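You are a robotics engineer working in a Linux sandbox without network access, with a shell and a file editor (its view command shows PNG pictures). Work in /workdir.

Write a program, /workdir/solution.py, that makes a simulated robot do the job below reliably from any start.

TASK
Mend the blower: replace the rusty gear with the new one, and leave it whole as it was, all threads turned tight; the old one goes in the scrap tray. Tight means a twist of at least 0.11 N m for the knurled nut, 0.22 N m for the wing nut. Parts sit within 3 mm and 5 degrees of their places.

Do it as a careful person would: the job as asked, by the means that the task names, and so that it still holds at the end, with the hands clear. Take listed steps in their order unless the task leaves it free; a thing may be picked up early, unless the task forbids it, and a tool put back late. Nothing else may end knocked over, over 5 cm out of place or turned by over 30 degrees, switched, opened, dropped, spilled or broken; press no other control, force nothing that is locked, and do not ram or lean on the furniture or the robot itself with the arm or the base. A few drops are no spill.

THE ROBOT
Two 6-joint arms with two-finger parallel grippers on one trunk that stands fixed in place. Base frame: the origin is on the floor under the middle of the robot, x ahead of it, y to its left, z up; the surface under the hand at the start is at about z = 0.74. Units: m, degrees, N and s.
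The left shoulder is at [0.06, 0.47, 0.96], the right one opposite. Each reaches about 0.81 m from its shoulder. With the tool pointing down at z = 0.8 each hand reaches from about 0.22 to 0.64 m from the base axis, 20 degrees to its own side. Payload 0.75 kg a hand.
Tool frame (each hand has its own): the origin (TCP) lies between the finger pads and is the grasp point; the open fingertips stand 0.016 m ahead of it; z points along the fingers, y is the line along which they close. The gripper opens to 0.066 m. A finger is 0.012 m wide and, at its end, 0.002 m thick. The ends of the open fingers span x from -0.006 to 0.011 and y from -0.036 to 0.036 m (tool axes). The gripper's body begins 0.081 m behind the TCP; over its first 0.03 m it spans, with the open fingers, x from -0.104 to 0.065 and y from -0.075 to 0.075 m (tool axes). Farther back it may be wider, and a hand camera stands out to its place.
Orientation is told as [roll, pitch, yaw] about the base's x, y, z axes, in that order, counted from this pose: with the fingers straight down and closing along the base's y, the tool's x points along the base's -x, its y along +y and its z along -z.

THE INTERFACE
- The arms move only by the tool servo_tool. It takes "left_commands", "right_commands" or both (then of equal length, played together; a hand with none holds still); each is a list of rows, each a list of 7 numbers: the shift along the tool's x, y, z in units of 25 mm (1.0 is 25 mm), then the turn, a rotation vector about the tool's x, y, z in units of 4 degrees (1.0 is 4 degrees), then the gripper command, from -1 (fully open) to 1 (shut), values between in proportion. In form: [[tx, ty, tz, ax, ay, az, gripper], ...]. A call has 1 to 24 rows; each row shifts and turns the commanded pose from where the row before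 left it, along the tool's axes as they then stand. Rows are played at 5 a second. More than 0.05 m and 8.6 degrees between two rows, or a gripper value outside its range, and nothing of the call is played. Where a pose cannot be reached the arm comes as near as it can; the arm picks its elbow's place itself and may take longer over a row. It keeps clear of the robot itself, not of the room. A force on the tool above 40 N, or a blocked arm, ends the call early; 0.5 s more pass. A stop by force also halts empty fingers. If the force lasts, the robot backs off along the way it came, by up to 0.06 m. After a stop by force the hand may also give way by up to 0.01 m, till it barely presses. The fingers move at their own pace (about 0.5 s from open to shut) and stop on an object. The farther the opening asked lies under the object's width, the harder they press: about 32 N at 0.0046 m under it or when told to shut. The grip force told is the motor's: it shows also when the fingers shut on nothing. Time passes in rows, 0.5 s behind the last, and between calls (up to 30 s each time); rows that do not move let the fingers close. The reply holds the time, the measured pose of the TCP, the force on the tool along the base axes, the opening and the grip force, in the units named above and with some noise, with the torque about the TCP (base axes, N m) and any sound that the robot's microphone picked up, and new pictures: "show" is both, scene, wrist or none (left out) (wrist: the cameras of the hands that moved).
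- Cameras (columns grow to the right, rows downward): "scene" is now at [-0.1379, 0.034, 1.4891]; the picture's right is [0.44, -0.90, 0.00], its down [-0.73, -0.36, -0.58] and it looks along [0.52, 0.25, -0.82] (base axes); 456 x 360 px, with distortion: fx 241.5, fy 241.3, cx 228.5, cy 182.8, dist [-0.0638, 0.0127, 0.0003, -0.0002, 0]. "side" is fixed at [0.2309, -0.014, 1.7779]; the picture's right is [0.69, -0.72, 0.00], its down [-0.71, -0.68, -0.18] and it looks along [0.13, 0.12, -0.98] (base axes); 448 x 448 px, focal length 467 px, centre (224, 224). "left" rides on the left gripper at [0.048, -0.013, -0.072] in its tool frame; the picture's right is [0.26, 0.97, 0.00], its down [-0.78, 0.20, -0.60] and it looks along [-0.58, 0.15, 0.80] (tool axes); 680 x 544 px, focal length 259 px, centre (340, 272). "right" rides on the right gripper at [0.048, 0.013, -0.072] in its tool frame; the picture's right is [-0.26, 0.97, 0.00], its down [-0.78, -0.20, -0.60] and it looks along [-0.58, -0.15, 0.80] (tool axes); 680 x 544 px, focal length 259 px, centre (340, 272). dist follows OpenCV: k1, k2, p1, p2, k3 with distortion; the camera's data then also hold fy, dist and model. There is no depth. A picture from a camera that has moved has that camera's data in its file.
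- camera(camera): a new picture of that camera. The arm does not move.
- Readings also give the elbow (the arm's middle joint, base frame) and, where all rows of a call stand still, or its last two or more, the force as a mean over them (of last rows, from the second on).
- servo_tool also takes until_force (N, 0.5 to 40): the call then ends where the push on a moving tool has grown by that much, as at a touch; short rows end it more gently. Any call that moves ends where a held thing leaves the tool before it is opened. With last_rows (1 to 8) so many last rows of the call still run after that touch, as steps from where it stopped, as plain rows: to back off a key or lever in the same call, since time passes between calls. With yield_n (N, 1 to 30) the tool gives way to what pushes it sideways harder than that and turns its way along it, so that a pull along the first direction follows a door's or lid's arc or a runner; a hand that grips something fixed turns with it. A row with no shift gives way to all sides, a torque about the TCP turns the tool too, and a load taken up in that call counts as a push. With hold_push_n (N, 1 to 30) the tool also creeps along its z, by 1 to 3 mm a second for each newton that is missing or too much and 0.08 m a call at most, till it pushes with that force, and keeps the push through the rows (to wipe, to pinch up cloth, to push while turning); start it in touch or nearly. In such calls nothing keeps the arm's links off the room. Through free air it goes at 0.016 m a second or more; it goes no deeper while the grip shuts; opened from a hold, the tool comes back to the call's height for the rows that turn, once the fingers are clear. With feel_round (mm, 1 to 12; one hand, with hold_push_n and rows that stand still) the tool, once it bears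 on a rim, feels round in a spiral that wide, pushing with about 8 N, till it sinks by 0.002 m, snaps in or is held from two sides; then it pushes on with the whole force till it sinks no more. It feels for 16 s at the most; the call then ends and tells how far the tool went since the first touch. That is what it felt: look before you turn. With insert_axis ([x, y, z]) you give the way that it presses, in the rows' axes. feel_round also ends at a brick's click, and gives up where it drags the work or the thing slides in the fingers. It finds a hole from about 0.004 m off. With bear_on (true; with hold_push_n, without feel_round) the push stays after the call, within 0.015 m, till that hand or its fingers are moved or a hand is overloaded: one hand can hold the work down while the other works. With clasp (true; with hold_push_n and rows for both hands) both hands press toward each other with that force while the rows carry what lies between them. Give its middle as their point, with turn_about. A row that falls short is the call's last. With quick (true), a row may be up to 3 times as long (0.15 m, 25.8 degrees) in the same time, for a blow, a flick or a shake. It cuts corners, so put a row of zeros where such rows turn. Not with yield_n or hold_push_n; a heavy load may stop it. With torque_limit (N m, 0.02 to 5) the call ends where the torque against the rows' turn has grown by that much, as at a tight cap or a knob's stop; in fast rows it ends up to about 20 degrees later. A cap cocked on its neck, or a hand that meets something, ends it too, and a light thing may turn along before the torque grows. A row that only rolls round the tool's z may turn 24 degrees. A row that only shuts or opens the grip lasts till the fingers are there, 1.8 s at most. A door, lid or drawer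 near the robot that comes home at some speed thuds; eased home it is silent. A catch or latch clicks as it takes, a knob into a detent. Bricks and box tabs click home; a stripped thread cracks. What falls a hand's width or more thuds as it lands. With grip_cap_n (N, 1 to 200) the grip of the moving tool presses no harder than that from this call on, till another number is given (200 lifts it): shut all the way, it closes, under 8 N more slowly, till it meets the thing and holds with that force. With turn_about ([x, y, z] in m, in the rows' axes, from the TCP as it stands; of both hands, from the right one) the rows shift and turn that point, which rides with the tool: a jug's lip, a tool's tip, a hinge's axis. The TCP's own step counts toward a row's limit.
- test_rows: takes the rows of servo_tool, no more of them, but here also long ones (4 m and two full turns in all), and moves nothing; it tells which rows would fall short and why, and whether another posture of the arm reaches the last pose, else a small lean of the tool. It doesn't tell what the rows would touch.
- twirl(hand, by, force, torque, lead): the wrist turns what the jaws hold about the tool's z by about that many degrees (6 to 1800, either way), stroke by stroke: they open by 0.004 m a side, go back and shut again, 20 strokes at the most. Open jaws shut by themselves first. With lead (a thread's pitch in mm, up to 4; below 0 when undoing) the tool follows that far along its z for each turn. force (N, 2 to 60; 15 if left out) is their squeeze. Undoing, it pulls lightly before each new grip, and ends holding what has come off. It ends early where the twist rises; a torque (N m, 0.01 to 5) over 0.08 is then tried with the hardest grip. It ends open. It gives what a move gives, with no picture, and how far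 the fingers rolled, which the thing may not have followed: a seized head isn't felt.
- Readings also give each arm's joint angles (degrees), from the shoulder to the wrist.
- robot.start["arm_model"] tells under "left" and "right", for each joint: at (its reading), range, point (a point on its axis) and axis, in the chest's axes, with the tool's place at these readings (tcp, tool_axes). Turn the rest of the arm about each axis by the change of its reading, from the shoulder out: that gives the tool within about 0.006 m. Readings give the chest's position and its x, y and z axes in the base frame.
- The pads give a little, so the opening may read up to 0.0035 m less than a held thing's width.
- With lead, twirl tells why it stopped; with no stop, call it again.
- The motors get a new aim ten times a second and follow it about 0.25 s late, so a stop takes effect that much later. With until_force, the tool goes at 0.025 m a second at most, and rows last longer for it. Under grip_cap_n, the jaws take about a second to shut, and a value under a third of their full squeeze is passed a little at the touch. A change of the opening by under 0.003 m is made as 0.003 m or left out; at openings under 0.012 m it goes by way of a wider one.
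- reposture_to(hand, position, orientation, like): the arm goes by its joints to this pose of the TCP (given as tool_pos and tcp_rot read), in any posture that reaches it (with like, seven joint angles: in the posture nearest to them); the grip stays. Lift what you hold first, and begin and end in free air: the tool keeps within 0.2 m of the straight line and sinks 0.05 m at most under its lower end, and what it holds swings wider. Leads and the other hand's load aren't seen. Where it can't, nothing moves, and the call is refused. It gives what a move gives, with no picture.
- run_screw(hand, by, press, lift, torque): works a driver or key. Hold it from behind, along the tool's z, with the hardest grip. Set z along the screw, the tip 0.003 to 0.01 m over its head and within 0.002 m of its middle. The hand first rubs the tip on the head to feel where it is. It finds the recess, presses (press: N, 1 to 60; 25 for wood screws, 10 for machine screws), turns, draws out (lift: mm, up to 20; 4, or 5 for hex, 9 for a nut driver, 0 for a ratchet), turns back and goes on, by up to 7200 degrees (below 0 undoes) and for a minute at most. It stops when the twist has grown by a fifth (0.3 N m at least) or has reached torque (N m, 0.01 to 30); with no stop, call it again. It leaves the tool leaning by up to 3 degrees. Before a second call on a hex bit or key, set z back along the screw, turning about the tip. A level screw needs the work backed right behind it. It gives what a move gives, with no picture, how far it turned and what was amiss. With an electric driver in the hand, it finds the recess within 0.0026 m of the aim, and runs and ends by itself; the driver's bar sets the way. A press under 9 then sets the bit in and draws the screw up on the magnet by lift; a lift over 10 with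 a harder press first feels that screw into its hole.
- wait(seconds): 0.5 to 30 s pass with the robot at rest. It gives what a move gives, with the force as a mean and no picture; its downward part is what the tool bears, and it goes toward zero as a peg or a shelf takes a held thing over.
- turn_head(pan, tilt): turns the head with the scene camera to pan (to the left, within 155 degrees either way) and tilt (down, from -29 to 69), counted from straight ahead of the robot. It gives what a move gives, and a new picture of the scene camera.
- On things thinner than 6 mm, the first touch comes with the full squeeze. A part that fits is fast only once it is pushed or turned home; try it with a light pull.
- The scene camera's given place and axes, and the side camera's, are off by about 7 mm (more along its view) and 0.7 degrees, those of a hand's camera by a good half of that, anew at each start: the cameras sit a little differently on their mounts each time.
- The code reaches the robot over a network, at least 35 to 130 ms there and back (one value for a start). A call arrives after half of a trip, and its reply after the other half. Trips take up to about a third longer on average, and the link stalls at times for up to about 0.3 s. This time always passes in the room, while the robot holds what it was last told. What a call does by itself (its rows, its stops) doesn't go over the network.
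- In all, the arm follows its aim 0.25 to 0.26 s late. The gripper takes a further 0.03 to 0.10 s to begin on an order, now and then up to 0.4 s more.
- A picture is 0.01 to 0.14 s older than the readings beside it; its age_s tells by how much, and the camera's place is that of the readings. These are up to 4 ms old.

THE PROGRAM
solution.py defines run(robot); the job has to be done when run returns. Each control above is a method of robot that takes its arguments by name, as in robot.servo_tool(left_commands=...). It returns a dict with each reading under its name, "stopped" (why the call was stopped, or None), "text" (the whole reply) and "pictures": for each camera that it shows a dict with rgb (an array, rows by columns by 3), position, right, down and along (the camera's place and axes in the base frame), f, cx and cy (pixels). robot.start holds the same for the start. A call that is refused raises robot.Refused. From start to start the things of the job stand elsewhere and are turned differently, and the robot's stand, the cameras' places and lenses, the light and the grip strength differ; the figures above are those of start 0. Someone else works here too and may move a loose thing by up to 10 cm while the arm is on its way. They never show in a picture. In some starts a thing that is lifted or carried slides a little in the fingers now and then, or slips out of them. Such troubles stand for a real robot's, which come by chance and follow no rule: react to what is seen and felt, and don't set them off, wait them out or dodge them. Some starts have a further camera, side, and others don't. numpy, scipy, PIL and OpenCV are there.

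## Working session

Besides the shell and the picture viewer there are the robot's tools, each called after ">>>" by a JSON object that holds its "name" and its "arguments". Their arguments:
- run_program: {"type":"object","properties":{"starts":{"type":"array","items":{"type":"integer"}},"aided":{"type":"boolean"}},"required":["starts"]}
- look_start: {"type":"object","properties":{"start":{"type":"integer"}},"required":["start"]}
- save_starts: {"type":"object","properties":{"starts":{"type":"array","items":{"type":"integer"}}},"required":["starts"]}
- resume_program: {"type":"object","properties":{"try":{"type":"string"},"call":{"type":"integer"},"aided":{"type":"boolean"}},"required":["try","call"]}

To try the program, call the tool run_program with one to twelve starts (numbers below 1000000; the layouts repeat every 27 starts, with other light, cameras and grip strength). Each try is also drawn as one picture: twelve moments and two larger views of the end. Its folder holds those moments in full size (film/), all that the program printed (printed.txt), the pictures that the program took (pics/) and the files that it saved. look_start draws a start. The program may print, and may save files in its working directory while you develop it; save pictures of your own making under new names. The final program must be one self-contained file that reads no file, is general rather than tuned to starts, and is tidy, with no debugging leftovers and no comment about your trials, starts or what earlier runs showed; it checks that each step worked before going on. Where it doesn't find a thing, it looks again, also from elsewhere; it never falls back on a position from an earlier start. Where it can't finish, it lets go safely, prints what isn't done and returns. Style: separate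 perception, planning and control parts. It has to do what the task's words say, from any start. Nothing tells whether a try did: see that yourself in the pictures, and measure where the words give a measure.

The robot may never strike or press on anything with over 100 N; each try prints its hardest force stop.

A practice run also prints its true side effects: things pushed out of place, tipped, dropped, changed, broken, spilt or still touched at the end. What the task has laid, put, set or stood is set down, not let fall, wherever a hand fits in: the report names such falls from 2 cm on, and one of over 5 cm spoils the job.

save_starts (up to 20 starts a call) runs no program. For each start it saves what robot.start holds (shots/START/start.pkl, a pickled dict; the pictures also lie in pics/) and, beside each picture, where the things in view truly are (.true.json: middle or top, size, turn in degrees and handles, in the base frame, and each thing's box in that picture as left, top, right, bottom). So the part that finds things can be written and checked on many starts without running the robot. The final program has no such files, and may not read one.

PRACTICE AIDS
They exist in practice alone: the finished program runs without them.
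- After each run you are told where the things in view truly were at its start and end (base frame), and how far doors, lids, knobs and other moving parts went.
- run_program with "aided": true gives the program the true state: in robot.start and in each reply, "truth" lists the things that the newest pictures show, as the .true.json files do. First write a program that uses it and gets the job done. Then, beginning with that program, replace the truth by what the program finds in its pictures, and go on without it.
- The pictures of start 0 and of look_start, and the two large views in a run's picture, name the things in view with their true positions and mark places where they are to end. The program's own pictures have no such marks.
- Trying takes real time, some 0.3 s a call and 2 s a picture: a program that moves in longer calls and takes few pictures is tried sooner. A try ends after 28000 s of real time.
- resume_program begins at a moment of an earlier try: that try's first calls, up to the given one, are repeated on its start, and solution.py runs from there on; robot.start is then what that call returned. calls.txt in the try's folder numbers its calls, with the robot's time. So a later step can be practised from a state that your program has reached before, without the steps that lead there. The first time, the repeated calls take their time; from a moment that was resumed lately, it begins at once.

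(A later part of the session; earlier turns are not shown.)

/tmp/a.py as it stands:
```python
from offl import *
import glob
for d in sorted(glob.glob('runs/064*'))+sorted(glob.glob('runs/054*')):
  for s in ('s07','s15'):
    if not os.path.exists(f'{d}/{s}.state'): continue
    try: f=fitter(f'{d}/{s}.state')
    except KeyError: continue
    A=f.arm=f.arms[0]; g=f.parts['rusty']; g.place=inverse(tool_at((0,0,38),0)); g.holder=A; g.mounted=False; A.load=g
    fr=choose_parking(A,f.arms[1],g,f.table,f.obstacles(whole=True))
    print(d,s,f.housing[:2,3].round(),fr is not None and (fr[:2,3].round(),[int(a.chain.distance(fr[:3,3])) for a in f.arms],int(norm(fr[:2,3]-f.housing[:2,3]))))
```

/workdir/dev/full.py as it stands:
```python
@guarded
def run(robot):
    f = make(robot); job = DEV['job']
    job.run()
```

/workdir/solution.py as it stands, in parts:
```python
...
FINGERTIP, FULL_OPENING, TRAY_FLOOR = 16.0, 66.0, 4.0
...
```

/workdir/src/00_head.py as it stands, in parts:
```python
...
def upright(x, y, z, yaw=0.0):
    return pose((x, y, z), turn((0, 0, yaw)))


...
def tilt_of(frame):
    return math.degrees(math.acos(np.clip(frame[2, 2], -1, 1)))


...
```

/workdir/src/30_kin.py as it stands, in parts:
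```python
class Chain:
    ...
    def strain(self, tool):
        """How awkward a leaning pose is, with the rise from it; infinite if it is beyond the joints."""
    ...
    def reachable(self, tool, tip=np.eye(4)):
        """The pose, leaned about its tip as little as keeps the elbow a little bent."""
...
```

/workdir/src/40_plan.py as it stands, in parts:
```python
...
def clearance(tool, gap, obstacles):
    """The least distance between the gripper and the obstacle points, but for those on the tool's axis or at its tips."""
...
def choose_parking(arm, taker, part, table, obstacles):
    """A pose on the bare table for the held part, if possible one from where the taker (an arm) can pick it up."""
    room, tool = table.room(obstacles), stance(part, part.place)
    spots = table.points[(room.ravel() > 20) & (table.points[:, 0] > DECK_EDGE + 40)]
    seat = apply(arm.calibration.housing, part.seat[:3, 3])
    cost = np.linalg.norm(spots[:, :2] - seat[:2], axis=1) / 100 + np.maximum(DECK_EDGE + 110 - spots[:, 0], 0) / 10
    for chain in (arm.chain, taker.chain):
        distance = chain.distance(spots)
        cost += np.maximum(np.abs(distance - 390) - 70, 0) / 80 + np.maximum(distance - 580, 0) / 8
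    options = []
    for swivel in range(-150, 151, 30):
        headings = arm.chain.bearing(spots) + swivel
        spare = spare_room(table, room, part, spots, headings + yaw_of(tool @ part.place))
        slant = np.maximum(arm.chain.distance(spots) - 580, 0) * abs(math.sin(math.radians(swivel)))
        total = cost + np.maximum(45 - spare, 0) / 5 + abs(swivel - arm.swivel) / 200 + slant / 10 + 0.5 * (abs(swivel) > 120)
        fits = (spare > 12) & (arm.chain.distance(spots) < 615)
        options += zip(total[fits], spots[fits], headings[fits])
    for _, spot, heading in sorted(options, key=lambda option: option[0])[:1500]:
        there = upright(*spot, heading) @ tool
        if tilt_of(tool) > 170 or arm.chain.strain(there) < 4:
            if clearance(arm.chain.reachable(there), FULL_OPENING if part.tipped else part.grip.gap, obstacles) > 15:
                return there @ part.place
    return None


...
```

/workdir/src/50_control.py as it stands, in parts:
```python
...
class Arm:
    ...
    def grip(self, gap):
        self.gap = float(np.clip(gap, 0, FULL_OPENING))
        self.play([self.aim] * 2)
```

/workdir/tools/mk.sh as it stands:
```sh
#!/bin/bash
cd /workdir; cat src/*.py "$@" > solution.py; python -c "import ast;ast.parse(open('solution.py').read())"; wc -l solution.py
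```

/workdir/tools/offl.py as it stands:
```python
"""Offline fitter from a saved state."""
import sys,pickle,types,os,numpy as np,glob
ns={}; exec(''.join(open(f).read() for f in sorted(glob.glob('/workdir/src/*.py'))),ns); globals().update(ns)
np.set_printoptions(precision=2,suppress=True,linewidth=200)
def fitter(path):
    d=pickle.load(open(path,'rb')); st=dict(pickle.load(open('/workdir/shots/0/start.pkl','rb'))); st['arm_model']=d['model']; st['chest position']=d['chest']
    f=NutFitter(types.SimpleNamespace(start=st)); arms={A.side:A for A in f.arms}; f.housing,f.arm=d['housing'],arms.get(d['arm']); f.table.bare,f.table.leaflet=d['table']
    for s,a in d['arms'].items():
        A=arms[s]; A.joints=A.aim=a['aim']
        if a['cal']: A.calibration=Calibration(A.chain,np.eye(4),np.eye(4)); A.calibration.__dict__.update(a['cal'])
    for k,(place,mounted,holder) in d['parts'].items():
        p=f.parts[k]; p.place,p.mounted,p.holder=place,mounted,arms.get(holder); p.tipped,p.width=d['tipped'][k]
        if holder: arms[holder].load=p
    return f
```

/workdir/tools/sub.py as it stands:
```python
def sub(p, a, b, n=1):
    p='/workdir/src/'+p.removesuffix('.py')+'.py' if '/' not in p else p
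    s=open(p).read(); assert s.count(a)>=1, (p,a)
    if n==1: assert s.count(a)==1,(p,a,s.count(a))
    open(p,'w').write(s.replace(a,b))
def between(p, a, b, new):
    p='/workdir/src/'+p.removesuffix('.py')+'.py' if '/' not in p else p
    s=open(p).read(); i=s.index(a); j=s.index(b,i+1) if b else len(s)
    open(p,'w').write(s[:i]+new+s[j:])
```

View /workdir/runs/064_start49/film.png

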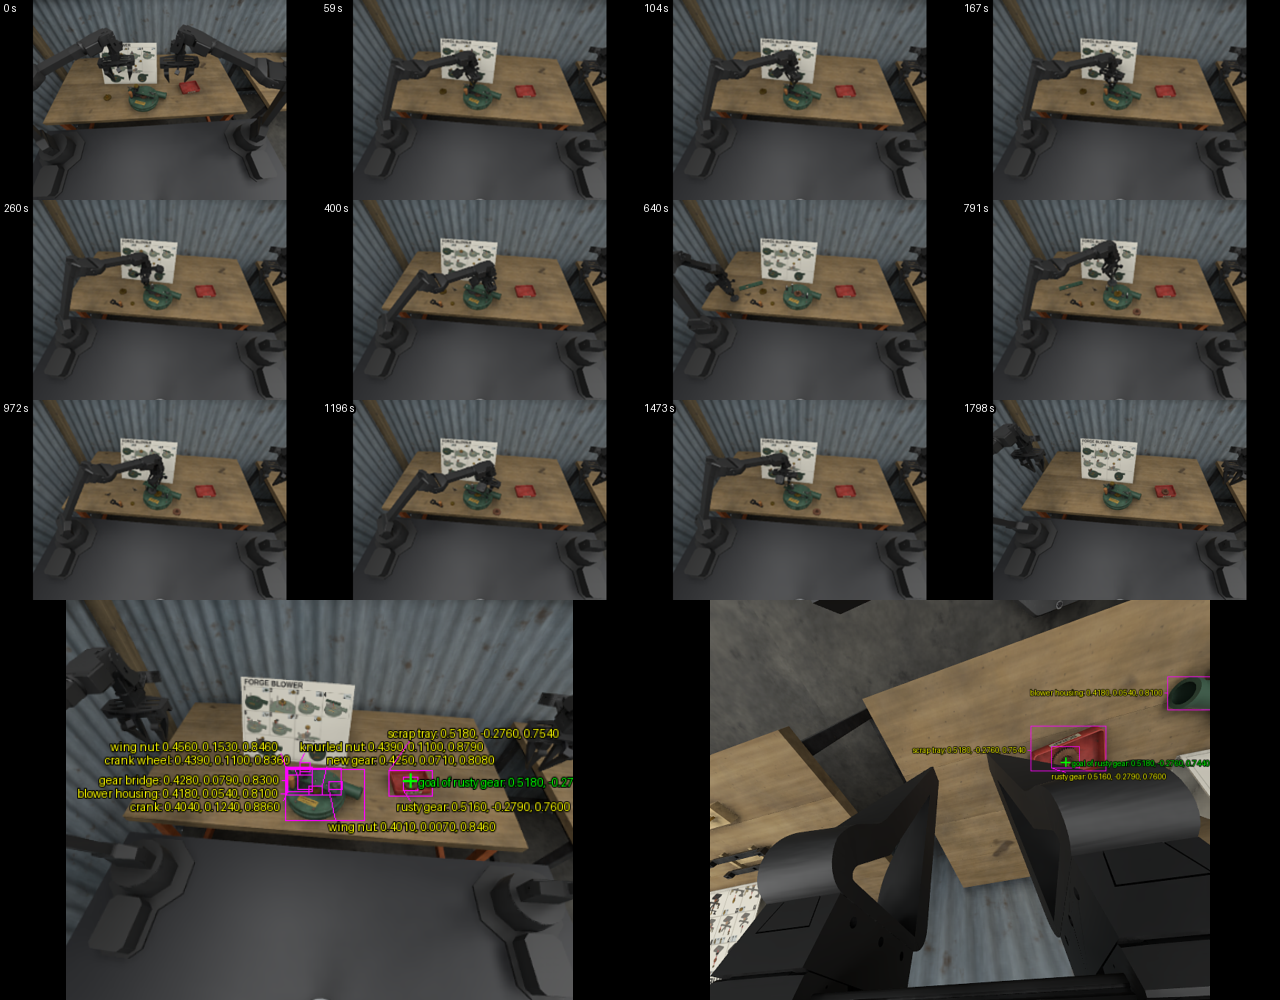

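```bash
cd /workdir; export PYTHONPATH=tools:$PYTHONPATH; python - <<'E'
from sub import *
sub('40_plan','''    for _, spot, heading in sorted(options, key=lambda option: option[0])[:1500]:
        there = upright(*spot, heading) @ tool
        if tilt_of(tool) > 170 or arm.chain.strain(there) < 4:
            if clearance(arm.chain.reachable(there), FULL_OPENING if part.tipped else part.grip.gap, obstacles) > 15:
                return there @ part.place
    return None
''','''    least, best = math.inf, None
    for total, spot, heading in sorted(options, key=lambda option: option[0])[:1500]:
        there = upright(*spot, heading) @ tool
        if total < least and (tilt_of(tool) > 170 or arm.chain.strain(there) < 4):
            gap = clearance(arm.chain.reachable(there), FULL_OPENING if part.tipped else part.grip.gap, obstacles)
            if gap > 7 and (total := total + max(16 - gap, 0)) < least:
                least, best = total, there @ part.place
    return best
''')
E
time python /tmp/a.py
```

```text
runs/064_start11 s07 [392. 134.] (array([320., -30.]), [563, 511], 178)
runs/064_start11 s15 [392. 134.] (array([320., -30.]), [563, 511], 178)
runs/064_start12 s07 [439. 117.] (array([310., -40.]), [567, 497], 203)
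runs/064_start12 s15 [439. 118.] (array([310., -40.]), [567, 497], 203)
runs/064_start13 s07 [397.  63.] (array([260., -80.]), [585, 438], 198)
runs/064_start13 s15 [397.  63.] (array([260., -80.]), [585, 438], 198)
runs/064_start16 s07 [379.  33.] (array([250., -80.]), [581, 433], 171)
runs/064_start16 s15 [381.  34.] (array([250., -80.]), [581, 433], 173)
runs/064_start26 s07 [365.  24.] (array([ 250., -110.]), [610, 407], 176)
runs/064_start26 s15 [365.  25.] (array([ 250., -110.]), [610, 407], 177)
runs/064_start4 s07 [400.  60.] (array([280., -70.]), [583, 456], 177)
runs/064_start4 s15 [401.  60.] (array([280., -70.]), [583, 456], 177)
runs/064_start44 s07 [404. 262.] (array([310., -30.]), [559, 506], 307)
runs/064_start44 s15 [404. 262.] (array([320.,  10.]), [528, 545], 266)
runs/064_start46 s07 [414.  76.] (array([270., -70.]), [579, 451], 205)
runs/064_start46 s15 [414.  77.] (array([300., -60.]), [581, 474], 178)
runs/064_start49 s07 [424.  67.] (array([320., -80.]), [608, 468], 179)
runs/064_start49 s15 [424.  67.] (array([320., -80.]), [608, 468], 179)
runs/064_start51 s07 [421.  93.] (array([340., -60.]), [599, 496], 172)
runs/064_start51 s15 [421.  93.] (array([330., -40.]), [577, 507], 161)
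runs/064_start6 s07 [366. 211.] (array([430.,  30.]), [574, 621], 192)
runs/064_start6 s15 [366. 212.] (array([270.,  10.]), [505, 523], 223)
real	0m5.284s
user	0m5.276s
sys	0m0.119s
```

```bash
cd /workdir; cp -r src old/src_w13; tools/mk.sh dev/h.py dev/full.py
```

```text
2435 solution.py
```

>>> {"name": "run_program", "arguments": {"starts": [36,40,43,53,34,30,27,28,29,32,35,37], "aided": true}}

```text
start 36: the program ran to its end; ended at 1882 s after 1523 calls; force stops 0; side effects: none; picture: runs/065_start36/film.png
truly, at the start (base frame, m): blower housing middle [0.387, 0.088, 0.81], turned -109.0 degrees; new gear middle [0.406, 0.339, 0.757], turned 108.0 degrees; crank wheel middle [0.407, 0.144, 0.836], turned -109.0 degrees; gear bridge middle [0.397, 0.114, 0.83], turned -109.0 degrees; crank middle [0.371, 0.157, 0.886], turned 161.0 degrees; knurled nut middle [0.407, 0.144, 0.879], turned -109.0 degrees; wing nut middle [0.423, 0.188, 0.846], turned -109.0 degrees; wing nut middle [0.371, 0.04, 0.846], turned -109.0 degrees; rusty gear middle [0.394, 0.106, 0.808], turned -109.0 degrees; tray top [0.401, -0.21, 0.744], turned -89.0 degrees; scrap tray middle [0.401, -0.21, 0.754], turned -89.0 degrees
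truly, at the end (base frame, m): blower housing middle [0.388, 0.088, 0.81], turned -109.0 degrees; new gear middle [0.394, 0.106, 0.808], turned 166.0 degrees; crank wheel middle [0.408, 0.144, 0.836], turned -108.0 degrees; gear bridge middle [0.397, 0.113, 0.83], turned -109.0 degrees; crank middle [0.372, 0.156, 0.886], turned 161.0 degrees; knurled nut middle [0.407, 0.144, 0.879], turned -77.0 degrees; wing nut middle [0.423, 0.188, 0.846], turned 106.0 degrees; wing nut middle [0.371, 0.04, 0.846], turned -95.0 degrees; rusty gear middle [0.402, -0.21, 0.76], turned 131.0 degrees; tray top [0.402, -0.21, 0.744], turned -89.0 degrees; scrap tray middle [0.402, -0.21, 0.754], turned -89.0 degrees
Trouble: the gear bridge has swung round in the fingers.

start 40: the program ran to its end; ended at 1929 s after 1605 calls; force stops 0; side effects: none; picture: runs/065_start40/film.png
truly, at the start (base frame, m): blower housing middle [0.387, 0.048, 0.81], turned -123.0 degrees; new gear middle [0.417, 0.334, 0.757], turned -32.0 degrees; crank wheel middle [0.419, 0.098, 0.836], turned -123.0 degrees; gear bridge middle [0.402, 0.071, 0.83], turned -123.0 degrees; crank middle [0.387, 0.119, 0.886], turned 147.0 degrees; knurled nut middle [0.419, 0.098, 0.879], turned -123.0 degrees; wing nut middle [0.444, 0.137, 0.846], turned -123.0 degrees; wing nut middle [0.36, 0.006, 0.846], turned -123.0 degrees; rusty gear middle [0.397, 0.064, 0.808], turned -123.0 degrees; tray top [0.388, -0.219, 0.744], turned -96.0 degrees; scrap tray middle [0.388, -0.219, 0.754], turned -96.0 degrees; blower leaflet middle [0.722, -0.047, 0.873], turned -87.0 degrees
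truly, at the end (base frame, m): blower housing middle [0.387, 0.048, 0.81], turned -123.0 degrees; new gear middle [0.397, 0.065, 0.808], turned 12.0 degrees; crank wheel middle [0.419, 0.098, 0.836], turned -123.0 degrees; gear bridge middle [0.401, 0.071, 0.83], turned -123.0 degrees; crank middle [0.387, 0.119, 0.886], turned 146.0 degrees; knurled nut middle [0.419, 0.098, 0.879], turned 170.0 degrees; wing nut middle [0.444, 0.137, 0.846], turned 105.0 degrees; wing nut middle [0.36, 0.006, 0.846], turned 86.0 degrees; rusty gear middle [0.385, -0.219, 0.76], turned 100.0 degrees; tray top [0.388, -0.219, 0.744], turned -96.0 degrees; scrap tray middle [0.388, -0.219, 0.754], turned -96.0 degrees
Trouble: the crank wheel is not where it was.
Trouble: the gear bridge has swung round in the fingers.

start 43: the program ran to its end; ended at 1789 s after 1390 calls; force stops 0; side effects: none; picture: runs/065_start43/film.png
truly, at the start (base frame, m): blower housing middle [0.367, 0.015, 0.81], turned -109.0 degrees; new gear middle [0.394, 0.238, 0.757], turned -130.0 degrees; crank wheel middle [0.387, 0.072, 0.836], turned -109.0 degrees; gear bridge middle [0.377, 0.042, 0.83], turned -109.0 degrees; crank middle [0.351, 0.084, 0.886], turned 161.0 degrees; knurled nut middle [0.387, 0.072, 0.879], turned -109.0 degrees; wing nut middle [0.402, 0.115, 0.846], turned -109.0 degrees; wing nut middle [0.351, -0.032, 0.846], turned -109.0 degrees; rusty gear middle [0.374, 0.033, 0.808], turned -109.0 degrees; tray top [0.371, -0.244, 0.744], turned -74.0 degrees; scrap tray middle [0.371, -0.244, 0.754], turned -74.0 degrees; blower leaflet middle [0.662, 0.053, 0.873], turned -89.0 degrees
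truly, at the end (base frame, m): blower housing middle [0.367, 0.015, 0.81], turned -109.0 degrees; new gear middle [0.374, 0.033, 0.808], turned -31.0 degrees; crank wheel middle [0.387, 0.072, 0.836], turned -110.0 degrees; gear bridge middle [0.377, 0.041, 0.83], turned -109.0 degrees; crank middle [0.351, 0.085, 0.886], turned 160.0 degrees; knurled nut middle [0.387, 0.072, 0.879], turned -173.0 degrees; wing nut middle [0.402, 0.115, 0.846], turned -84.0 degrees; wing nut middle [0.351, -0.032, 0.846], turned -107.0 degrees; rusty gear middle [0.37, -0.245, 0.76], turned 89.0 degrees; tray top [0.371, -0.244, 0.744], turned -74.0 degrees; scrap tray middle [0.371, -0.244, 0.754], turned -74.0 degrees
Trouble: the inner wing nut has slid in the fingers.
Trouble: the right arm was stopped on its way.
Trouble: the rusty gear slipped out of the fingers.

start 53: the program ran to its end; ended at 1660 s after 1388 calls; force stops 0; side effects: none; picture: runs/065_start53/film.png
truly, at the start (base frame, m): blower housing middle [0.364, 0.016, 0.81], turned -86.0 degrees; new gear middle [0.505, 0.268, 0.757], turned 166.0 degrees; crank wheel middle [0.36, 0.075, 0.836], turned -86.0 degrees; gear bridge middle [0.362, 0.044, 0.83], turned -86.0 degrees; crank middle [0.322, 0.073, 0.886], turned -176.0 degrees; knurled nut middle [0.36, 0.075, 0.879], turned -86.0 degrees; wing nut middle [0.357, 0.121, 0.846], turned -86.0 degrees; wing nut middle [0.367, -0.034, 0.846], turned -86.0 degrees; rusty gear middle [0.362, 0.035, 0.808], turned -86.0 degrees; tray top [0.396, -0.236, 0.744], turned -82.0 degrees; scrap tray middle [0.396, -0.236, 0.754], turned -82.0 degrees
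truly, at the end (base frame, m): blower housing middle [0.364, 0.015, 0.81], turned -86.0 degrees; new gear middle [0.362, 0.035, 0.808], turned -67.0 degrees; crank wheel middle [0.36, 0.075, 0.836], turned -88.0 degrees; gear bridge middle [0.362, 0.044, 0.83], turned -87.0 degrees; crank middle [0.322, 0.074, 0.886], turned -178.0 degrees; knurled nut middle [0.36, 0.075, 0.879], turned 120.0 degrees; wing nut middle [0.357, 0.121, 0.846], turned 98.0 degrees; wing nut middle [0.367, -0.034, 0.846], turned 97.0 degrees; rusty gear middle [0.395, -0.238, 0.76], turned 98.0 degrees; tray top [0.396, -0.236, 0.744], turned -82.0 degrees; scrap tray middle [0.396, -0.236, 0.754], turned -82.0 degrees

start 34: the program ran to its end; ended at 1743 s after 1412 calls; force stops 0; side effects: none; picture: runs/065_start34/film.png
truly, at the start (base frame, m): blower housing middle [0.44, 0.035, 0.81], turned -95.0 degrees; new gear middle [0.49, 0.247, 0.757], turned -107.0 degrees; crank wheel middle [0.445, 0.094, 0.836], turned -95.0 degrees; gear bridge middle [0.443, 0.063, 0.83], turned -95.0 degrees; crank middle [0.407, 0.098, 0.886], turned 175.0 degrees; knurled nut middle [0.445, 0.094, 0.879], turned -95.0 degrees; wing nut middle [0.449, 0.14, 0.846], turned -95.0 degrees; wing nut middle [0.436, -0.015, 0.846], turned -95.0 degrees; rusty gear middle [0.442, 0.054, 0.808], turned -95.0 degrees; tray top [0.476, -0.242, 0.744], turned -79.0 degrees; scrap tray middle [0.476, -0.242, 0.754], turned -79.0 degrees
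truly, at the end (base frame, m): blower housing middle [0.44, 0.035, 0.81], turned -95.0 degrees; new gear middle [0.442, 0.054, 0.808], turned -114.0 degrees; crank wheel middle [0.446, 0.094, 0.836], turned -95.0 degrees; gear bridge middle [0.443, 0.062, 0.83], turned -95.0 degrees; crank middle [0.408, 0.097, 0.886], turned 175.0 degrees; knurled nut middle [0.446, 0.095, 0.879], turned 80.0 degrees; wing nut middle [0.449, 0.14, 0.846], turned -80.0 degrees; wing nut middle [0.436, -0.015, 0.846], turned -174.0 degrees; rusty gear middle [0.475, -0.243, 0.76], turned -168.0 degrees; tray top [0.476, -0.242, 0.744], turned -79.0 degrees; scrap tray middle [0.476, -0.242, 0.754], turned -79.0 degrees
Trouble: the left arm was stopped on its way.
Trouble: the crank slipped out of the fingers.

start 30: the program ran to its end; ended at 1606 s after 1320 calls; force stops 0; side effects: none; picture: runs/065_start30/film.png
truly, at the start (base frame, m): blower housing middle [0.407, 0.087, 0.81], turned -84.0 degrees; new gear middle [0.577, 0.102, 0.757], turned 12.0 degrees; crank wheel middle [0.4, 0.147, 0.836], turned -84.0 degrees; gear bridge middle [0.404, 0.115, 0.83], turned -84.0 degrees; crank middle [0.363, 0.143, 0.886], turned -174.0 degrees; knurled nut middle [0.401, 0.147, 0.879], turned -84.0 degrees; wing nut middle [0.396, 0.192, 0.846], turned -84.0 degrees; wing nut middle [0.412, 0.037, 0.846], turned -84.0 degrees; rusty gear middle [0.405, 0.106, 0.808], turned -84.0 degrees; tray top [0.363, -0.248, 0.744], turned -99.0 degrees; scrap tray middle [0.363, -0.248, 0.754], turned -99.0 degrees
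truly, at the end (base frame, m): blower housing middle [0.407, 0.087, 0.81], turned -84.0 degrees; new gear middle [0.405, 0.106, 0.808], turned 121.0 degrees; crank wheel middle [0.4, 0.146, 0.836], turned -84.0 degrees; gear bridge middle [0.404, 0.114, 0.83], turned -84.0 degrees; crank middle [0.361, 0.142, 0.884], turned -174.0 degrees; knurled nut middle [0.397, 0.308, 0.748], turned 85.0 degrees; wing nut middle [0.395, 0.192, 0.846], turned 102.0 degrees; wing nut middle [0.412, 0.037, 0.846], turned 91.0 degrees; rusty gear middle [0.328, -0.05, 0.757], turned 118.0 degrees; tray top [0.363, -0.248, 0.744], turned -99.0 degrees; scrap tray middle [0.363, -0.248, 0.754], turned -99.0 degrees
Trouble: the crank is not on its seat.
Trouble: the crank is not where it was.
Trouble: the crank is not where it was.
Trouble: the crank is not where it was.
Trouble: the crank is not where it was.
Trouble: the crank is not where it was.
Trouble: the crank is not where it was.
Trouble: the crank is not where it was.
Not done: put on the crank; put on the knurled nut; put the rusty gear in the scrap tray; clear the hands.

start 27: the program ran to its end; ended at 1920 s after 1487 calls; force stops 0; side effects: none; picture: runs/065_start27/film.png
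truly, at the start (base frame, m): blower housing middle [0.465, 0.196, 0.81], turned -62.0 degrees; new gear middle [0.31, 0.41, 0.757], turned -65.0 degrees; crank wheel middle [0.437, 0.249, 0.836], turned -62.0 degrees; gear bridge middle [0.452, 0.221, 0.83], turned -62.0 degrees; crank middle [0.404, 0.231, 0.886], turned -152.0 degrees; knurled nut middle [0.437, 0.249, 0.879], turned -62.0 degrees; wing nut middle [0.416, 0.29, 0.846], turned -62.0 degrees; wing nut middle [0.489, 0.152, 0.846], turned -62.0 degrees; rusty gear middle [0.456, 0.213, 0.808], turned -62.0 degrees; tray top [0.334, -0.068, 0.744], turned -80.0 degrees
truly, at the end (base frame, m): blower housing middle [0.465, 0.196, 0.81], turned -62.0 degrees; new gear middle [0.456, 0.214, 0.808], turned -47.0 degrees; crank wheel middle [0.437, 0.249, 0.836], turned -62.0 degrees; gear bridge middle [0.453, 0.221, 0.83], turned -62.0 degrees; crank middle [0.404, 0.231, 0.886], turned -153.0 degrees; knurled nut middle [0.437, 0.249, 0.88], turned 88.0 degrees; wing nut middle [0.416, 0.29, 0.846], turned -65.0 degrees; wing nut middle [0.489, 0.152, 0.846], turned 104.0 degrees; rusty gear middle [0.336, -0.067, 0.76], turned -167.0 degrees; tray top [0.334, -0.068, 0.744], turned -80.0 degrees
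Trouble: the knurled nut has swung round in the fingers.
Trouble: the rusty gear cannot be made out in the fingers.
Trouble: the left arm was stopped on its way.
Trouble: the rusty gear slipped out of the fingers.

start 28: the program ran to its end; ended at 1757 s after 1427 calls; force stops 0; side effects: none; picture: runs/065_start28/film.png
truly, at the start (base frame, m): blower housing middle [0.413, 0.098, 0.81], turned -98.0 degrees; new gear middle [0.458, 0.306, 0.757], turned 156.0 degrees; crank wheel middle [0.421, 0.157, 0.836], turned -98.0 degrees; gear bridge middle [0.417, 0.125, 0.83], turned -98.0 degrees; crank middle [0.383, 0.162, 0.886], turned 172.0 degrees; knurled nut middle [0.421, 0.157, 0.879], turned -98.0 degrees; wing nut middle [0.428, 0.203, 0.846], turned -98.0 degrees; wing nut middle [0.405, 0.048, 0.846], turned -98.0 degrees; rusty gear middle [0.415, 0.117, 0.808], turned -98.0 degrees; tray top [0.433, -0.192, 0.744], turned -66.0 degrees; scrap tray middle [0.433, -0.192, 0.754], turned -66.0 degrees
truly, at the end (base frame, m): blower housing middle [0.412, 0.098, 0.81], turned -98.0 degrees; new gear middle [0.415, 0.117, 0.808], turned -132.0 degrees; crank wheel middle [0.421, 0.157, 0.836], turned -98.0 degrees; gear bridge middle [0.416, 0.125, 0.83], turned -98.0 degrees; crank middle [0.384, 0.162, 0.886], turned 171.0 degrees; knurled nut middle [0.421, 0.157, 0.879], turned 158.0 degrees; wing nut middle [0.428, 0.203, 0.846], turned -72.0 degrees; wing nut middle [0.405, 0.048, 0.846], turned -89.0 degrees; rusty gear middle [0.434, -0.193, 0.76], turned 113.0 degrees; tray top [0.433, -0.192, 0.744], turned -66.0 degrees; scrap tray middle [0.433, -0.192, 0.754], turned -66.0 degrees

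start 29: the program ran to its end; ended at 2666 s after 1950 calls; force stops 0; side effects: none; picture: runs/065_start29/film.png
truly, at the start (base frame, m): blower housing middle [0.433, 0.096, 0.81], turned -91.0 degrees; new gear middle [0.287, 0.276, 0.757], turned -43.0 degrees; crank wheel middle [0.433, 0.156, 0.836], turned -91.0 degrees; gear bridge middle [0.433, 0.124, 0.83], turned -91.0 degrees; crank middle [0.395, 0.156, 0.886], turned 179.0 degrees; knurled nut middle [0.433, 0.156, 0.879], turned -91.0 degrees; wing nut middle [0.434, 0.202, 0.846], turned -91.0 degrees; wing nut middle [0.432, 0.046, 0.846], turned -91.0 degrees; rusty gear middle [0.433, 0.115, 0.808], turned -91.0 degrees; tray top [0.359, -0.24, 0.744], turned -87.0 degrees; scrap tray middle [0.359, -0.24, 0.754], turned -87.0 degrees
truly, at the end (base frame, m): blower housing middle [0.433, 0.096, 0.81], turned -91.0 degrees; new gear middle [0.433, 0.115, 0.808], turned 18.0 degrees; crank wheel middle [0.433, 0.155, 0.836], turned -91.0 degrees; gear bridge middle [0.433, 0.123, 0.83], turned -91.0 degrees; crank middle [0.396, 0.156, 0.886], turned 179.0 degrees; knurled nut middle [0.433, 0.156, 0.879], turned -160.0 degrees; wing nut middle [0.434, 0.202, 0.846], turned -76.0 degrees; wing nut middle [0.432, 0.046, 0.846], turned 154.0 degrees; rusty gear middle [0.357, -0.243, 0.76], turned 153.0 degrees; tray top [0.359, -0.24, 0.744], turned -87.0 degrees; scrap tray middle [0.359, -0.24, 0.754], turned -87.0 degrees
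Trouble: the outer wing nut slipped out of the fingers.
Trouble: the outer wing nut does not get tight.
Trouble: the outer wing nut does not get tight.
Trouble: the hand did not get down to the knurled nut.

start 32: the program ran to its end; ended at 2158 s after 1883 calls; force stops 0; side effects: none; picture: runs/065_start32/film.png
truly, at the start (base frame, m): blower housing middle [0.458, 0.094, 0.81], turned -86.0 degrees; new gear middle [0.49, 0.281, 0.757], turned 122.0 degrees; crank wheel middle [0.454, 0.154, 0.836], turned -86.0 degrees; gear bridge middle [0.456, 0.122, 0.83], turned -86.0 degrees; crank middle [0.416, 0.151, 0.886], turned -176.0 degrees; knurled nut middle [0.454, 0.154, 0.879], turned -86.0 degrees; wing nut middle [0.45, 0.2, 0.846], turned -86.0 degrees; wing nut middle [0.461, 0.044, 0.846], turned -86.0 degrees; rusty gear middle [0.456, 0.113, 0.808], turned -86.0 degrees; tray top [0.524, -0.208, 0.744], turned -116.0 degrees; scrap tray middle [0.524, -0.208, 0.754], turned -116.0 degrees
truly, at the end (base frame, m): blower housing middle [0.458, 0.094, 0.81], turned -86.0 degrees; new gear middle [0.457, 0.113, 0.808], turned -111.0 degrees; crank wheel middle [0.454, 0.154, 0.836], turned -93.0 degrees; gear bridge middle [0.456, 0.122, 0.83], turned -86.0 degrees; crank middle [0.416, 0.158, 0.886], turned 175.0 degrees; knurled nut middle [0.454, 0.154, 0.88], turned 126.0 degrees; wing nut middle [0.451, 0.2, 0.846], turned 106.0 degrees; wing nut middle [0.461, 0.044, 0.846], turned 92.0 degrees; rusty gear middle [0.526, -0.207, 0.76], turned -161.0 degrees; tray top [0.524, -0.208, 0.744], turned -116.0 degrees
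Trouble: the hand did not get down to the outer wing nut.
Trouble: the left arm was stopped on its way.
Trouble: the new gear slipped out of the fingers.
Trouble: the gear bridge has swung round in the fingers.
Trouble: the knurled nut has swung round in the fingers.

start 35: the program ran to its end; ended at 1624 s after 1370 calls; force stops 0; side effects: none; picture: runs/065_start35/film.png
truly, at the start (base frame, m): blower housing middle [0.492, 0.171, 0.81], turned -82.0 degrees; new gear middle [0.444, 0.434, 0.757], turned -17.0 degrees; crank wheel middle [0.484, 0.231, 0.836], turned -82.0 degrees; gear bridge middle [0.489, 0.199, 0.83], turned -82.0 degrees; crank middle [0.447, 0.225, 0.886], turned -172.0 degrees; knurled nut middle [0.484, 0.231, 0.879], turned -82.0 degrees; wing nut middle [0.478, 0.276, 0.846], turned -82.0 degrees; wing nut middle [0.499, 0.122, 0.846], turned -82.0 degrees; rusty gear middle [0.49, 0.19, 0.808], turned -82.0 degrees; tray top [0.461, -0.068, 0.744], turned -103.0 degrees; scrap tray middle [0.461, -0.068, 0.754], turned -103.0 degrees
truly, at the end (base frame, m): blower housing middle [0.492, 0.171, 0.81], turned -82.0 degrees; new gear middle [0.489, 0.191, 0.808], turned 148.0 degrees; crank wheel middle [0.485, 0.23, 0.836], turned -82.0 degrees; gear bridge middle [0.489, 0.199, 0.83], turned -82.0 degrees; crank middle [0.447, 0.225, 0.886], turned -173.0 degrees; knurled nut middle [0.484, 0.231, 0.879], turned 83.0 degrees; wing nut middle [0.478, 0.276, 0.846], turned 110.0 degrees; wing nut middle [0.499, 0.122, 0.846], turned -82.0 degrees; rusty gear middle [0.462, -0.071, 0.76], turned -133.0 degrees; tray top [0.461, -0.068, 0.744], turned -103.0 degrees
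Trouble: the new gear is not where it was.

start 37: the program ran to its end; ended at 1860 s after 1417 calls; force stops 0; side effects: none; picture: runs/065_start37/film.png
truly, at the start (base frame, m): blower housing middle [0.373, 0.236, 0.81], turned -120.0 degrees; new gear middle [0.301, 0.505, 0.757], turned 144.0 degrees; crank wheel middle [0.403, 0.288, 0.836], turned -120.0 degrees; gear bridge middle [0.387, 0.26, 0.83], turned -120.0 degrees; crank middle [0.37, 0.306, 0.886], turned 150.0 degrees; knurled nut middle [0.403, 0.288, 0.879], turned -120.0 degrees; wing nut middle [0.426, 0.328, 0.846], turned -120.0 degrees; wing nut middle [0.348, 0.192, 0.846], turned -120.0 degrees; rusty gear middle [0.383, 0.252, 0.808], turned -120.0 degrees; tray top [0.344, -0.089, 0.744], turned -72.0 degrees; scrap tray middle [0.344, -0.089, 0.754], turned -72.0 degrees
truly, at the end (base frame, m): blower housing middle [0.373, 0.236, 0.81], turned -120.0 degrees; new gear middle [0.383, 0.252, 0.808], turned 75.0 degrees; crank wheel middle [0.403, 0.287, 0.836], turned -120.0 degrees; gear bridge middle [0.387, 0.26, 0.83], turned -120.0 degrees; crank middle [0.37, 0.306, 0.886], turned 149.0 degrees; knurled nut middle [0.403, 0.288, 0.879], turned -168.0 degrees; wing nut middle [0.426, 0.328, 0.846], turned 118.0 degrees; wing nut middle [0.348, 0.192, 0.846], turned -77.0 degrees; rusty gear middle [0.344, -0.095, 0.76], turned -139.0 degrees; tray top [0.344, -0.089, 0.744], turned -72.0 degrees
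Trouble: the right arm was stopped on its way.
Trouble: the rusty gear slipped out of the fingers.
Trouble: the right arm was stopped on its way.
Trouble: the rusty gear slipped out of the fingers.
```

```bash
cd /workdir; grep -n "SAVED s13" runs/065_start30/trace.txt; sed -n '/SAVED s13/,$p' runs/065_start30/trace.txt | cut -c1-190 | head -90
```

```text
601:SAVED s13 call 1179 t 1393.3
SAVED s13 call 1179 t 1393.3
   #178 housing doubt 0.1 sup 0.93 len 1209 [0.2 0.  0.4] [ 0. -0.  0.] cpu 0.1
   #178 crank wheel sup 0.77 len 271 col 0.61 d [ 0.1 -0.1 -0.3] [ 0.1  0.2 -0.2] at [-40.1  -0.3  61.2] yaw -0.2 tilt 0.3
 find crank [call 1185 t 1400]
   #179 crank sup 0.79 len 442 col 0.72 d [ 0.1  1.2 -0.8] [0.  0.  0.7] at [-216.   119.8   -0.2] yaw -27.9 tilt 0.0
 grasp crank [call 1190 t 1406]
   #180 crank sup 0.78 len 721 col 0.66 d [-0.  -0.4  0.6] [-0.3  0.1 -0.3] at [-216.2  119.5    0.4] yaw -28.2 tilt 0.3
    lower True n=5 miss [-0.9  0.2 -0.  -0.2] tool [-216.   120.4   22.4] sw -95 lean 0.3 op 41.8 push 0.5 Tz -0.01
   #181 crank sup 0.62 len 685 col 0.61 d [-0.5 -0.2  0.3] [-0.2  0.2 -0. ] at [-216.7  119.6    0.7] yaw -28.2 tilt 0.3
    lower True n=2 miss [ 0.5  0.2  0.2 -0.2] tool [-216.6  119.    18.5] sw -95 lean 0.1 op 41.8 push 2.1 Tz 0.01
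    settle True n=0 miss [ 0.5  0.2  0.2 -0.2] tool [-216.6  119.    18.5] sw -95 lean 0.1 op 41.8 push 2.1 Tz 0.01
    grip 31.7 sq 33.1
   #182 crank (held) sup 0.62 len 629 col 0.61 d [-0.1 -0.1 -0.2] [-0.2  0.2  0.4] at [-218.3  116.1    9.5] yaw -27.8 tilt 1.1
   #182 crank (held) sup 0.65 len 661 col 0.61 d [ 0.1  0.  -0.6] [-0.3 -0.1  0.3] at [-218.   116.     9.2] yaw -27.9 tilt 1.2
 put_on crank -0.17955193669791214 [call 1206 t 1423]
   #183 housing doubt 0.1 sup 0.92 len 591 [-0.3 -0.3 -0.2] [-0.1  0.1 -0. ] cpu 0.0
   #183 crank (held) sup 0.76 len 753 col 0.43 d [0.1 0.2 0.2] [-0.1  0.2 -0.2] at [-39.3   1.9 161. ] yaw -90.6 tilt 0.5
   #184 housing doubt 0.1 sup 0.90 len 540 [ 0.2 -0.3 -0.1] [-0.   0.  -0.1] cpu 0.0
   #184 crank (held) sup 0.75 len 726 col 0.45 d [-0.1 -0.   0.2] [0.  0.1 0. ] at [-40.8  -0.4 149.2] yaw -90.4 tilt 0.3
 pass_gate 129.6 [call 1211 t 1435]
    lower True n=4 miss [ 0.8  0.2 -0.5  0.2] tool [-40.2  -0.9 151.4] sw -132 lean 0.6 op 31.7 push -0.4 Tz 0.04
   #185 housing doubt 0.1 sup 0.80 len 486 [0.  0.3 0.2] [ 0. -0.  0.] cpu 0.0
   #185 crank (held) sup 0.77 len 730 col 0.47 d [-0.3 -0.1  0.4] [0.1 0.3 0.1] at [-40.   -0.7 133.8] yaw -90.3 tilt 0.6
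    settle True n=1 miss [ 0.1 -0.1 -0.5 -0.1] tool [-40.3  -0.5 151. ] sw -132 lean 0.6 op 31.7 push 0.4 Tz 0.01
   #186 housing doubt 0.1 sup 0.80 len 493 [-0.1 -0.1  0.1] [-0.  0.  0.] cpu 0.0
   #186 crank (held) sup 0.77 len 733 col 0.48 d [-0.2 -0.1  0.3] [0.  0.2 0. ] at [-40.1   0.1 133.9] yaw -90.1 tilt 0.8
    lower False n=2 miss [-1.1 -0.1 -6.  -0.1] tool [-40.1   0.6 147.7] sw -132 lean 0.7 op 31.7 push 6.5 Tz 0.02
   [1222] stopped in row 2 (left hand): it sank and bears again, or is held from two sides; the commanded pose is now th ['the left tool went since the first touch: [-0.0014, 0.0005, -0.0114
   #187 housing doubt 0.1 sup 0.76 len 540 [-0.1 -0.1 -0. ] [-0.  0.  0.] cpu 0.0
   #187 crank (held) sup 0.73 len 692 col 0.51 d [-0.1 -0.   0.2] [-0.   0.2  0. ] at [-40.9  -0.2 119.5] yaw -90.0 tilt 1.0
    lower False n=6 miss [-1.3  0.8 -1.3  0. ] tool [-39.4   0.4 136.2] sw -132 lean 1.4 op 31.7 push 8.2 Tz -0.02
   #188 housing doubt 0.1 sup 0.75 len 549 [ 0.1  0.3 -0.1] [-0. -0.  0.] cpu 0.1
   #188 housing doubt 3 sup 0.75 len 550 [ 0.1  0.2 -0.1] [-0.  0.  0.] cpu 0.1
   #188 housing doubt 15 sup 0.75 len 550 [ 0.1  0.2 -0.1] [-0.  0.  0.] cpu 3.9
   #188 housing doubt 50 sup 0.75 len 550 [ 0.1  0.2 -0.1] [-0.  0.  0.] cpu 3.0
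   #188 crank (held) sup 0.77 len 735 col 0.50 d [-0.5 -0.   0.1] [ 0.1 -0.1  0. ] at [-39.2   1.5 119.6] yaw -90.2 tilt 1.7
   #189 housing doubt 0.1 sup 0.85 len 754 [ 0.1 -0.6 -0.1] [-0.1  0.  -0.1] cpu 0.1
   #189 crank sup 0.51 len 419 col 0.59 d [-0.7  0.4  0.4] [0.1 7.3 0.1] at [-39.6   0.6 120.6] yaw -90.2 tilt 7.3
Trouble: the crank is not on its seat.
SAVED t01 call 1235 t 1468.2
 recover [call 1235 t 1468]
 grasp crank [call 1238 t 1472]
   #190 housing doubt 0.1 sup 0.82 len 663 [-0.  -0.1  0.5] [ 0. -0.  0.] cpu 0.0
   #190 crank sup 0.46 len 390 col 0.59 d [-0.2 -0.1  0.5] [0.2 7.6 0.1] at [-39.7   0.8 121.1] yaw -90.1 tilt 7.6
    lower True n=5 miss [ 0.3  0.3  0.1 -0. ] tool [-39.5  -1.9 142.8] sw -131 lean 0.2 op 41.5 push 1.0 Tz 0.04
   #191 housing doubt 0.1 sup 0.73 len 539 [ 0.   0.2 -0.2] [0. 0. 0.] cpu 0.0
   #191 housing doubt 3 sup 0.72 len 535 [ 0.   0.2 -0.2] [0. 0. 0.] cpu 0.0
   #191 housing doubt 15 sup 0.73 len 537 [-0.   0.2 -0.2] [0. 0. 0.] cpu 3.7
   #191 housing doubt 50 sup 0.73 len 537 [-0.   0.2 -0.2] [0. 0. 0.] cpu 2.6
   #191 crank REJECTED sup 0.33 len 323 col 0.49 d [ 0.6  0.1 -0.8] [-0.3  3.7 -0.3] at [-39.6   0.3 120.2] yaw -90.4 tilt 3.7
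   #191 crank REJECTED sup 0.33 len 323 col 0.49 d [ 0.6  0.1 -0.8] [-0.3  3.7 -0.3] at [-39.6   0.3 120.2] yaw -90.4 tilt 3.7
Trouble: the crank is not where it was.
SAVED t02 call 1247 t 1479.0
 recover [call 1247 t 1479]
 grasp crank [call 1249 t 1490]
   #192 housing doubt 0.1 sup 0.81 len 663 [ 0.2 -0.6  0.1] [-0.1 -0.   0. ] cpu 0.0
   #192 crank sup 0.47 len 399 col 0.56 d [-0.3  0.1  0.3] [ 0.   7.9 -0.2] at [-39.6   1.1 121.4] yaw -90.2 tilt 7.9
    lower True n=5 miss [0.6 0.7 0.8 0.1] tool [-38.9  -2.  142.4] sw -131 lean 0.3 op 41.5 push 0.3 Tz 0.01
   #193 housing doubt 0.1 sup 0.73 len 533 [-0.1 -0.   0.1] [-0.  0.  0.] cpu 0.0
   #193 housing doubt 3 sup 0.72 len 528 [-0.1 -0.   0.1] [-0.  0.  0.] cpu 0.0
   #193 housing doubt 15 sup 0.72 len 528 [-0.1 -0.   0.1] [-0.  0.  0.] cpu 3.3
   #193 housing doubt 50 sup 0.72 len 528 [-0.1 -0.   0.1] [-0.  0.  0.] cpu 2.5
   #193 crank REJECTED sup 0.34 len 336 col 0.51 d [-0.2  0.1 -0.2] [ 0.2  7.5 -0.1] at [-39.4   1.3 121.2] yaw -90.3 tilt 7.5
   #193 crank REJECTED sup 0.33 len 337 col 0.49 d [ 0.5 -0.  -0.6] [-0.6  4.4 -0.1] at [-39.6   0.6 120.8] yaw -90.4 tilt 4.5
Trouble: the crank is not where it was.
SAVED t03 call 1258 t 1497.0
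 recover [call 1258 t 1497]
 grasp crank [call 1260 t 1508]
   #194 housing doubt 0.1 sup 0.82 len 676 [ 0.1 -0.1 -0. ] [-0. -0. -0.] cpu 0.0
   #194 crank sup 0.46 len 386 col 0.59 d [-0.2  0.   0.3] [ 0.   8.2 -0. ] at [-39.6   1.3 121.7] yaw -90.2 tilt 8.2
    lower True n=6 miss [-0.1 -0.8  1.3  0.2] tool [-40.4  -1.1 142.2] sw -131 lean 0.3 op 41.5 push 0.3 Tz -0.05
   #195 housing doubt 0.1 sup 0.73 len 530 [-0.1 -0.   0.1] [ 0. -0.  0.] cpu 0.0
   #195 housing doubt 3 sup 0.74 len 533 [-0.1 -0.   0.1] [ 0. -0.  0.] cpu 0.0
   #195 housing doubt 15 sup 0.74 len 533 [-0.1 -0.   0.1] [ 0. -0.  0.] cpu 3.6
   #195 housing doubt 50 sup 0.74 len 533 [-0.1 -0.   0.1] [ 0. -0.  0.] cpu 2.7
   #195 crank REJECTED sup 0.31 len 309 col 0.49 d [-0.1 -0.  -0.3] [ 0.2  7.7 -0. ] at [-39.6   1.4 121.4] yaw -90.3 tilt 7.7
   #195 crank REJECTED sup 0.29 len 288 col 0.49 d [ 0.5 -0.1 -0.8] [-0.1  5.8 -0.1] at [-39.6   0.8 120.9] yaw -90.4 tilt 5.8
Trouble: the crank is not where it was.
SAVED t04 call 1270 t 1515.5
 recover [call 1270 t 1516]
 grasp crank [call 1272 t 1527]
   #196 housing doubt 0.1 sup 0.80 len 663 [ 0.3 -0.  -0.1] [ 0. -0. -0.] cpu 0.0
   #196 crank sup 0.45 len 383 col 0.58 d [-0.2 -0.1  0.3] [-0.1  8.3  0. ] at [-39.6   1.4 122. ] yaw -90.2 tilt 8.3
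    lower True n=5 miss [ 0.4 -0.1 -0.2  0. ] tool [-39.8  -1.6 144. ] sw -131 lean 0.3 op 41.5 push 1.1 Tz 0.03
   #197 housing doubt 0.1 sup 0.74 len 547 [-0.2 -0.   0.2] [ 0. -0. -0.] cpu 0.0
   #197 housing doubt 3 sup 0.74 len 547 [-0.2 -0.   0.2] [ 0. -0. -0.] cpu 0.0
   #197 housing doubt 15 sup 0.74 len 547 [-0.2 -0.   0.2] [ 0. -0. -0.] cpu 3.6
   #197 housing doubt 50 sup 0.74 len 547 [-0.2 -0.   0.2] [ 0. -0. -0.] cpu 2.5
   #197 crank REJECTED sup 0.33 len 321 col 0.52 d [-0.1  0.  -0.4] [ 0.3  7.8 -0. ] at [-39.6   1.6 121.6] yaw -90.3 tilt 7.8
   #197 crank REJECTED sup 0.30 len 300 col 0.52 d [ 0.6  0.  -0.9] [ 0.   6.3 -0.1] at [-39.6   0.9 121. ] yaw -90.3 tilt 6.3
```

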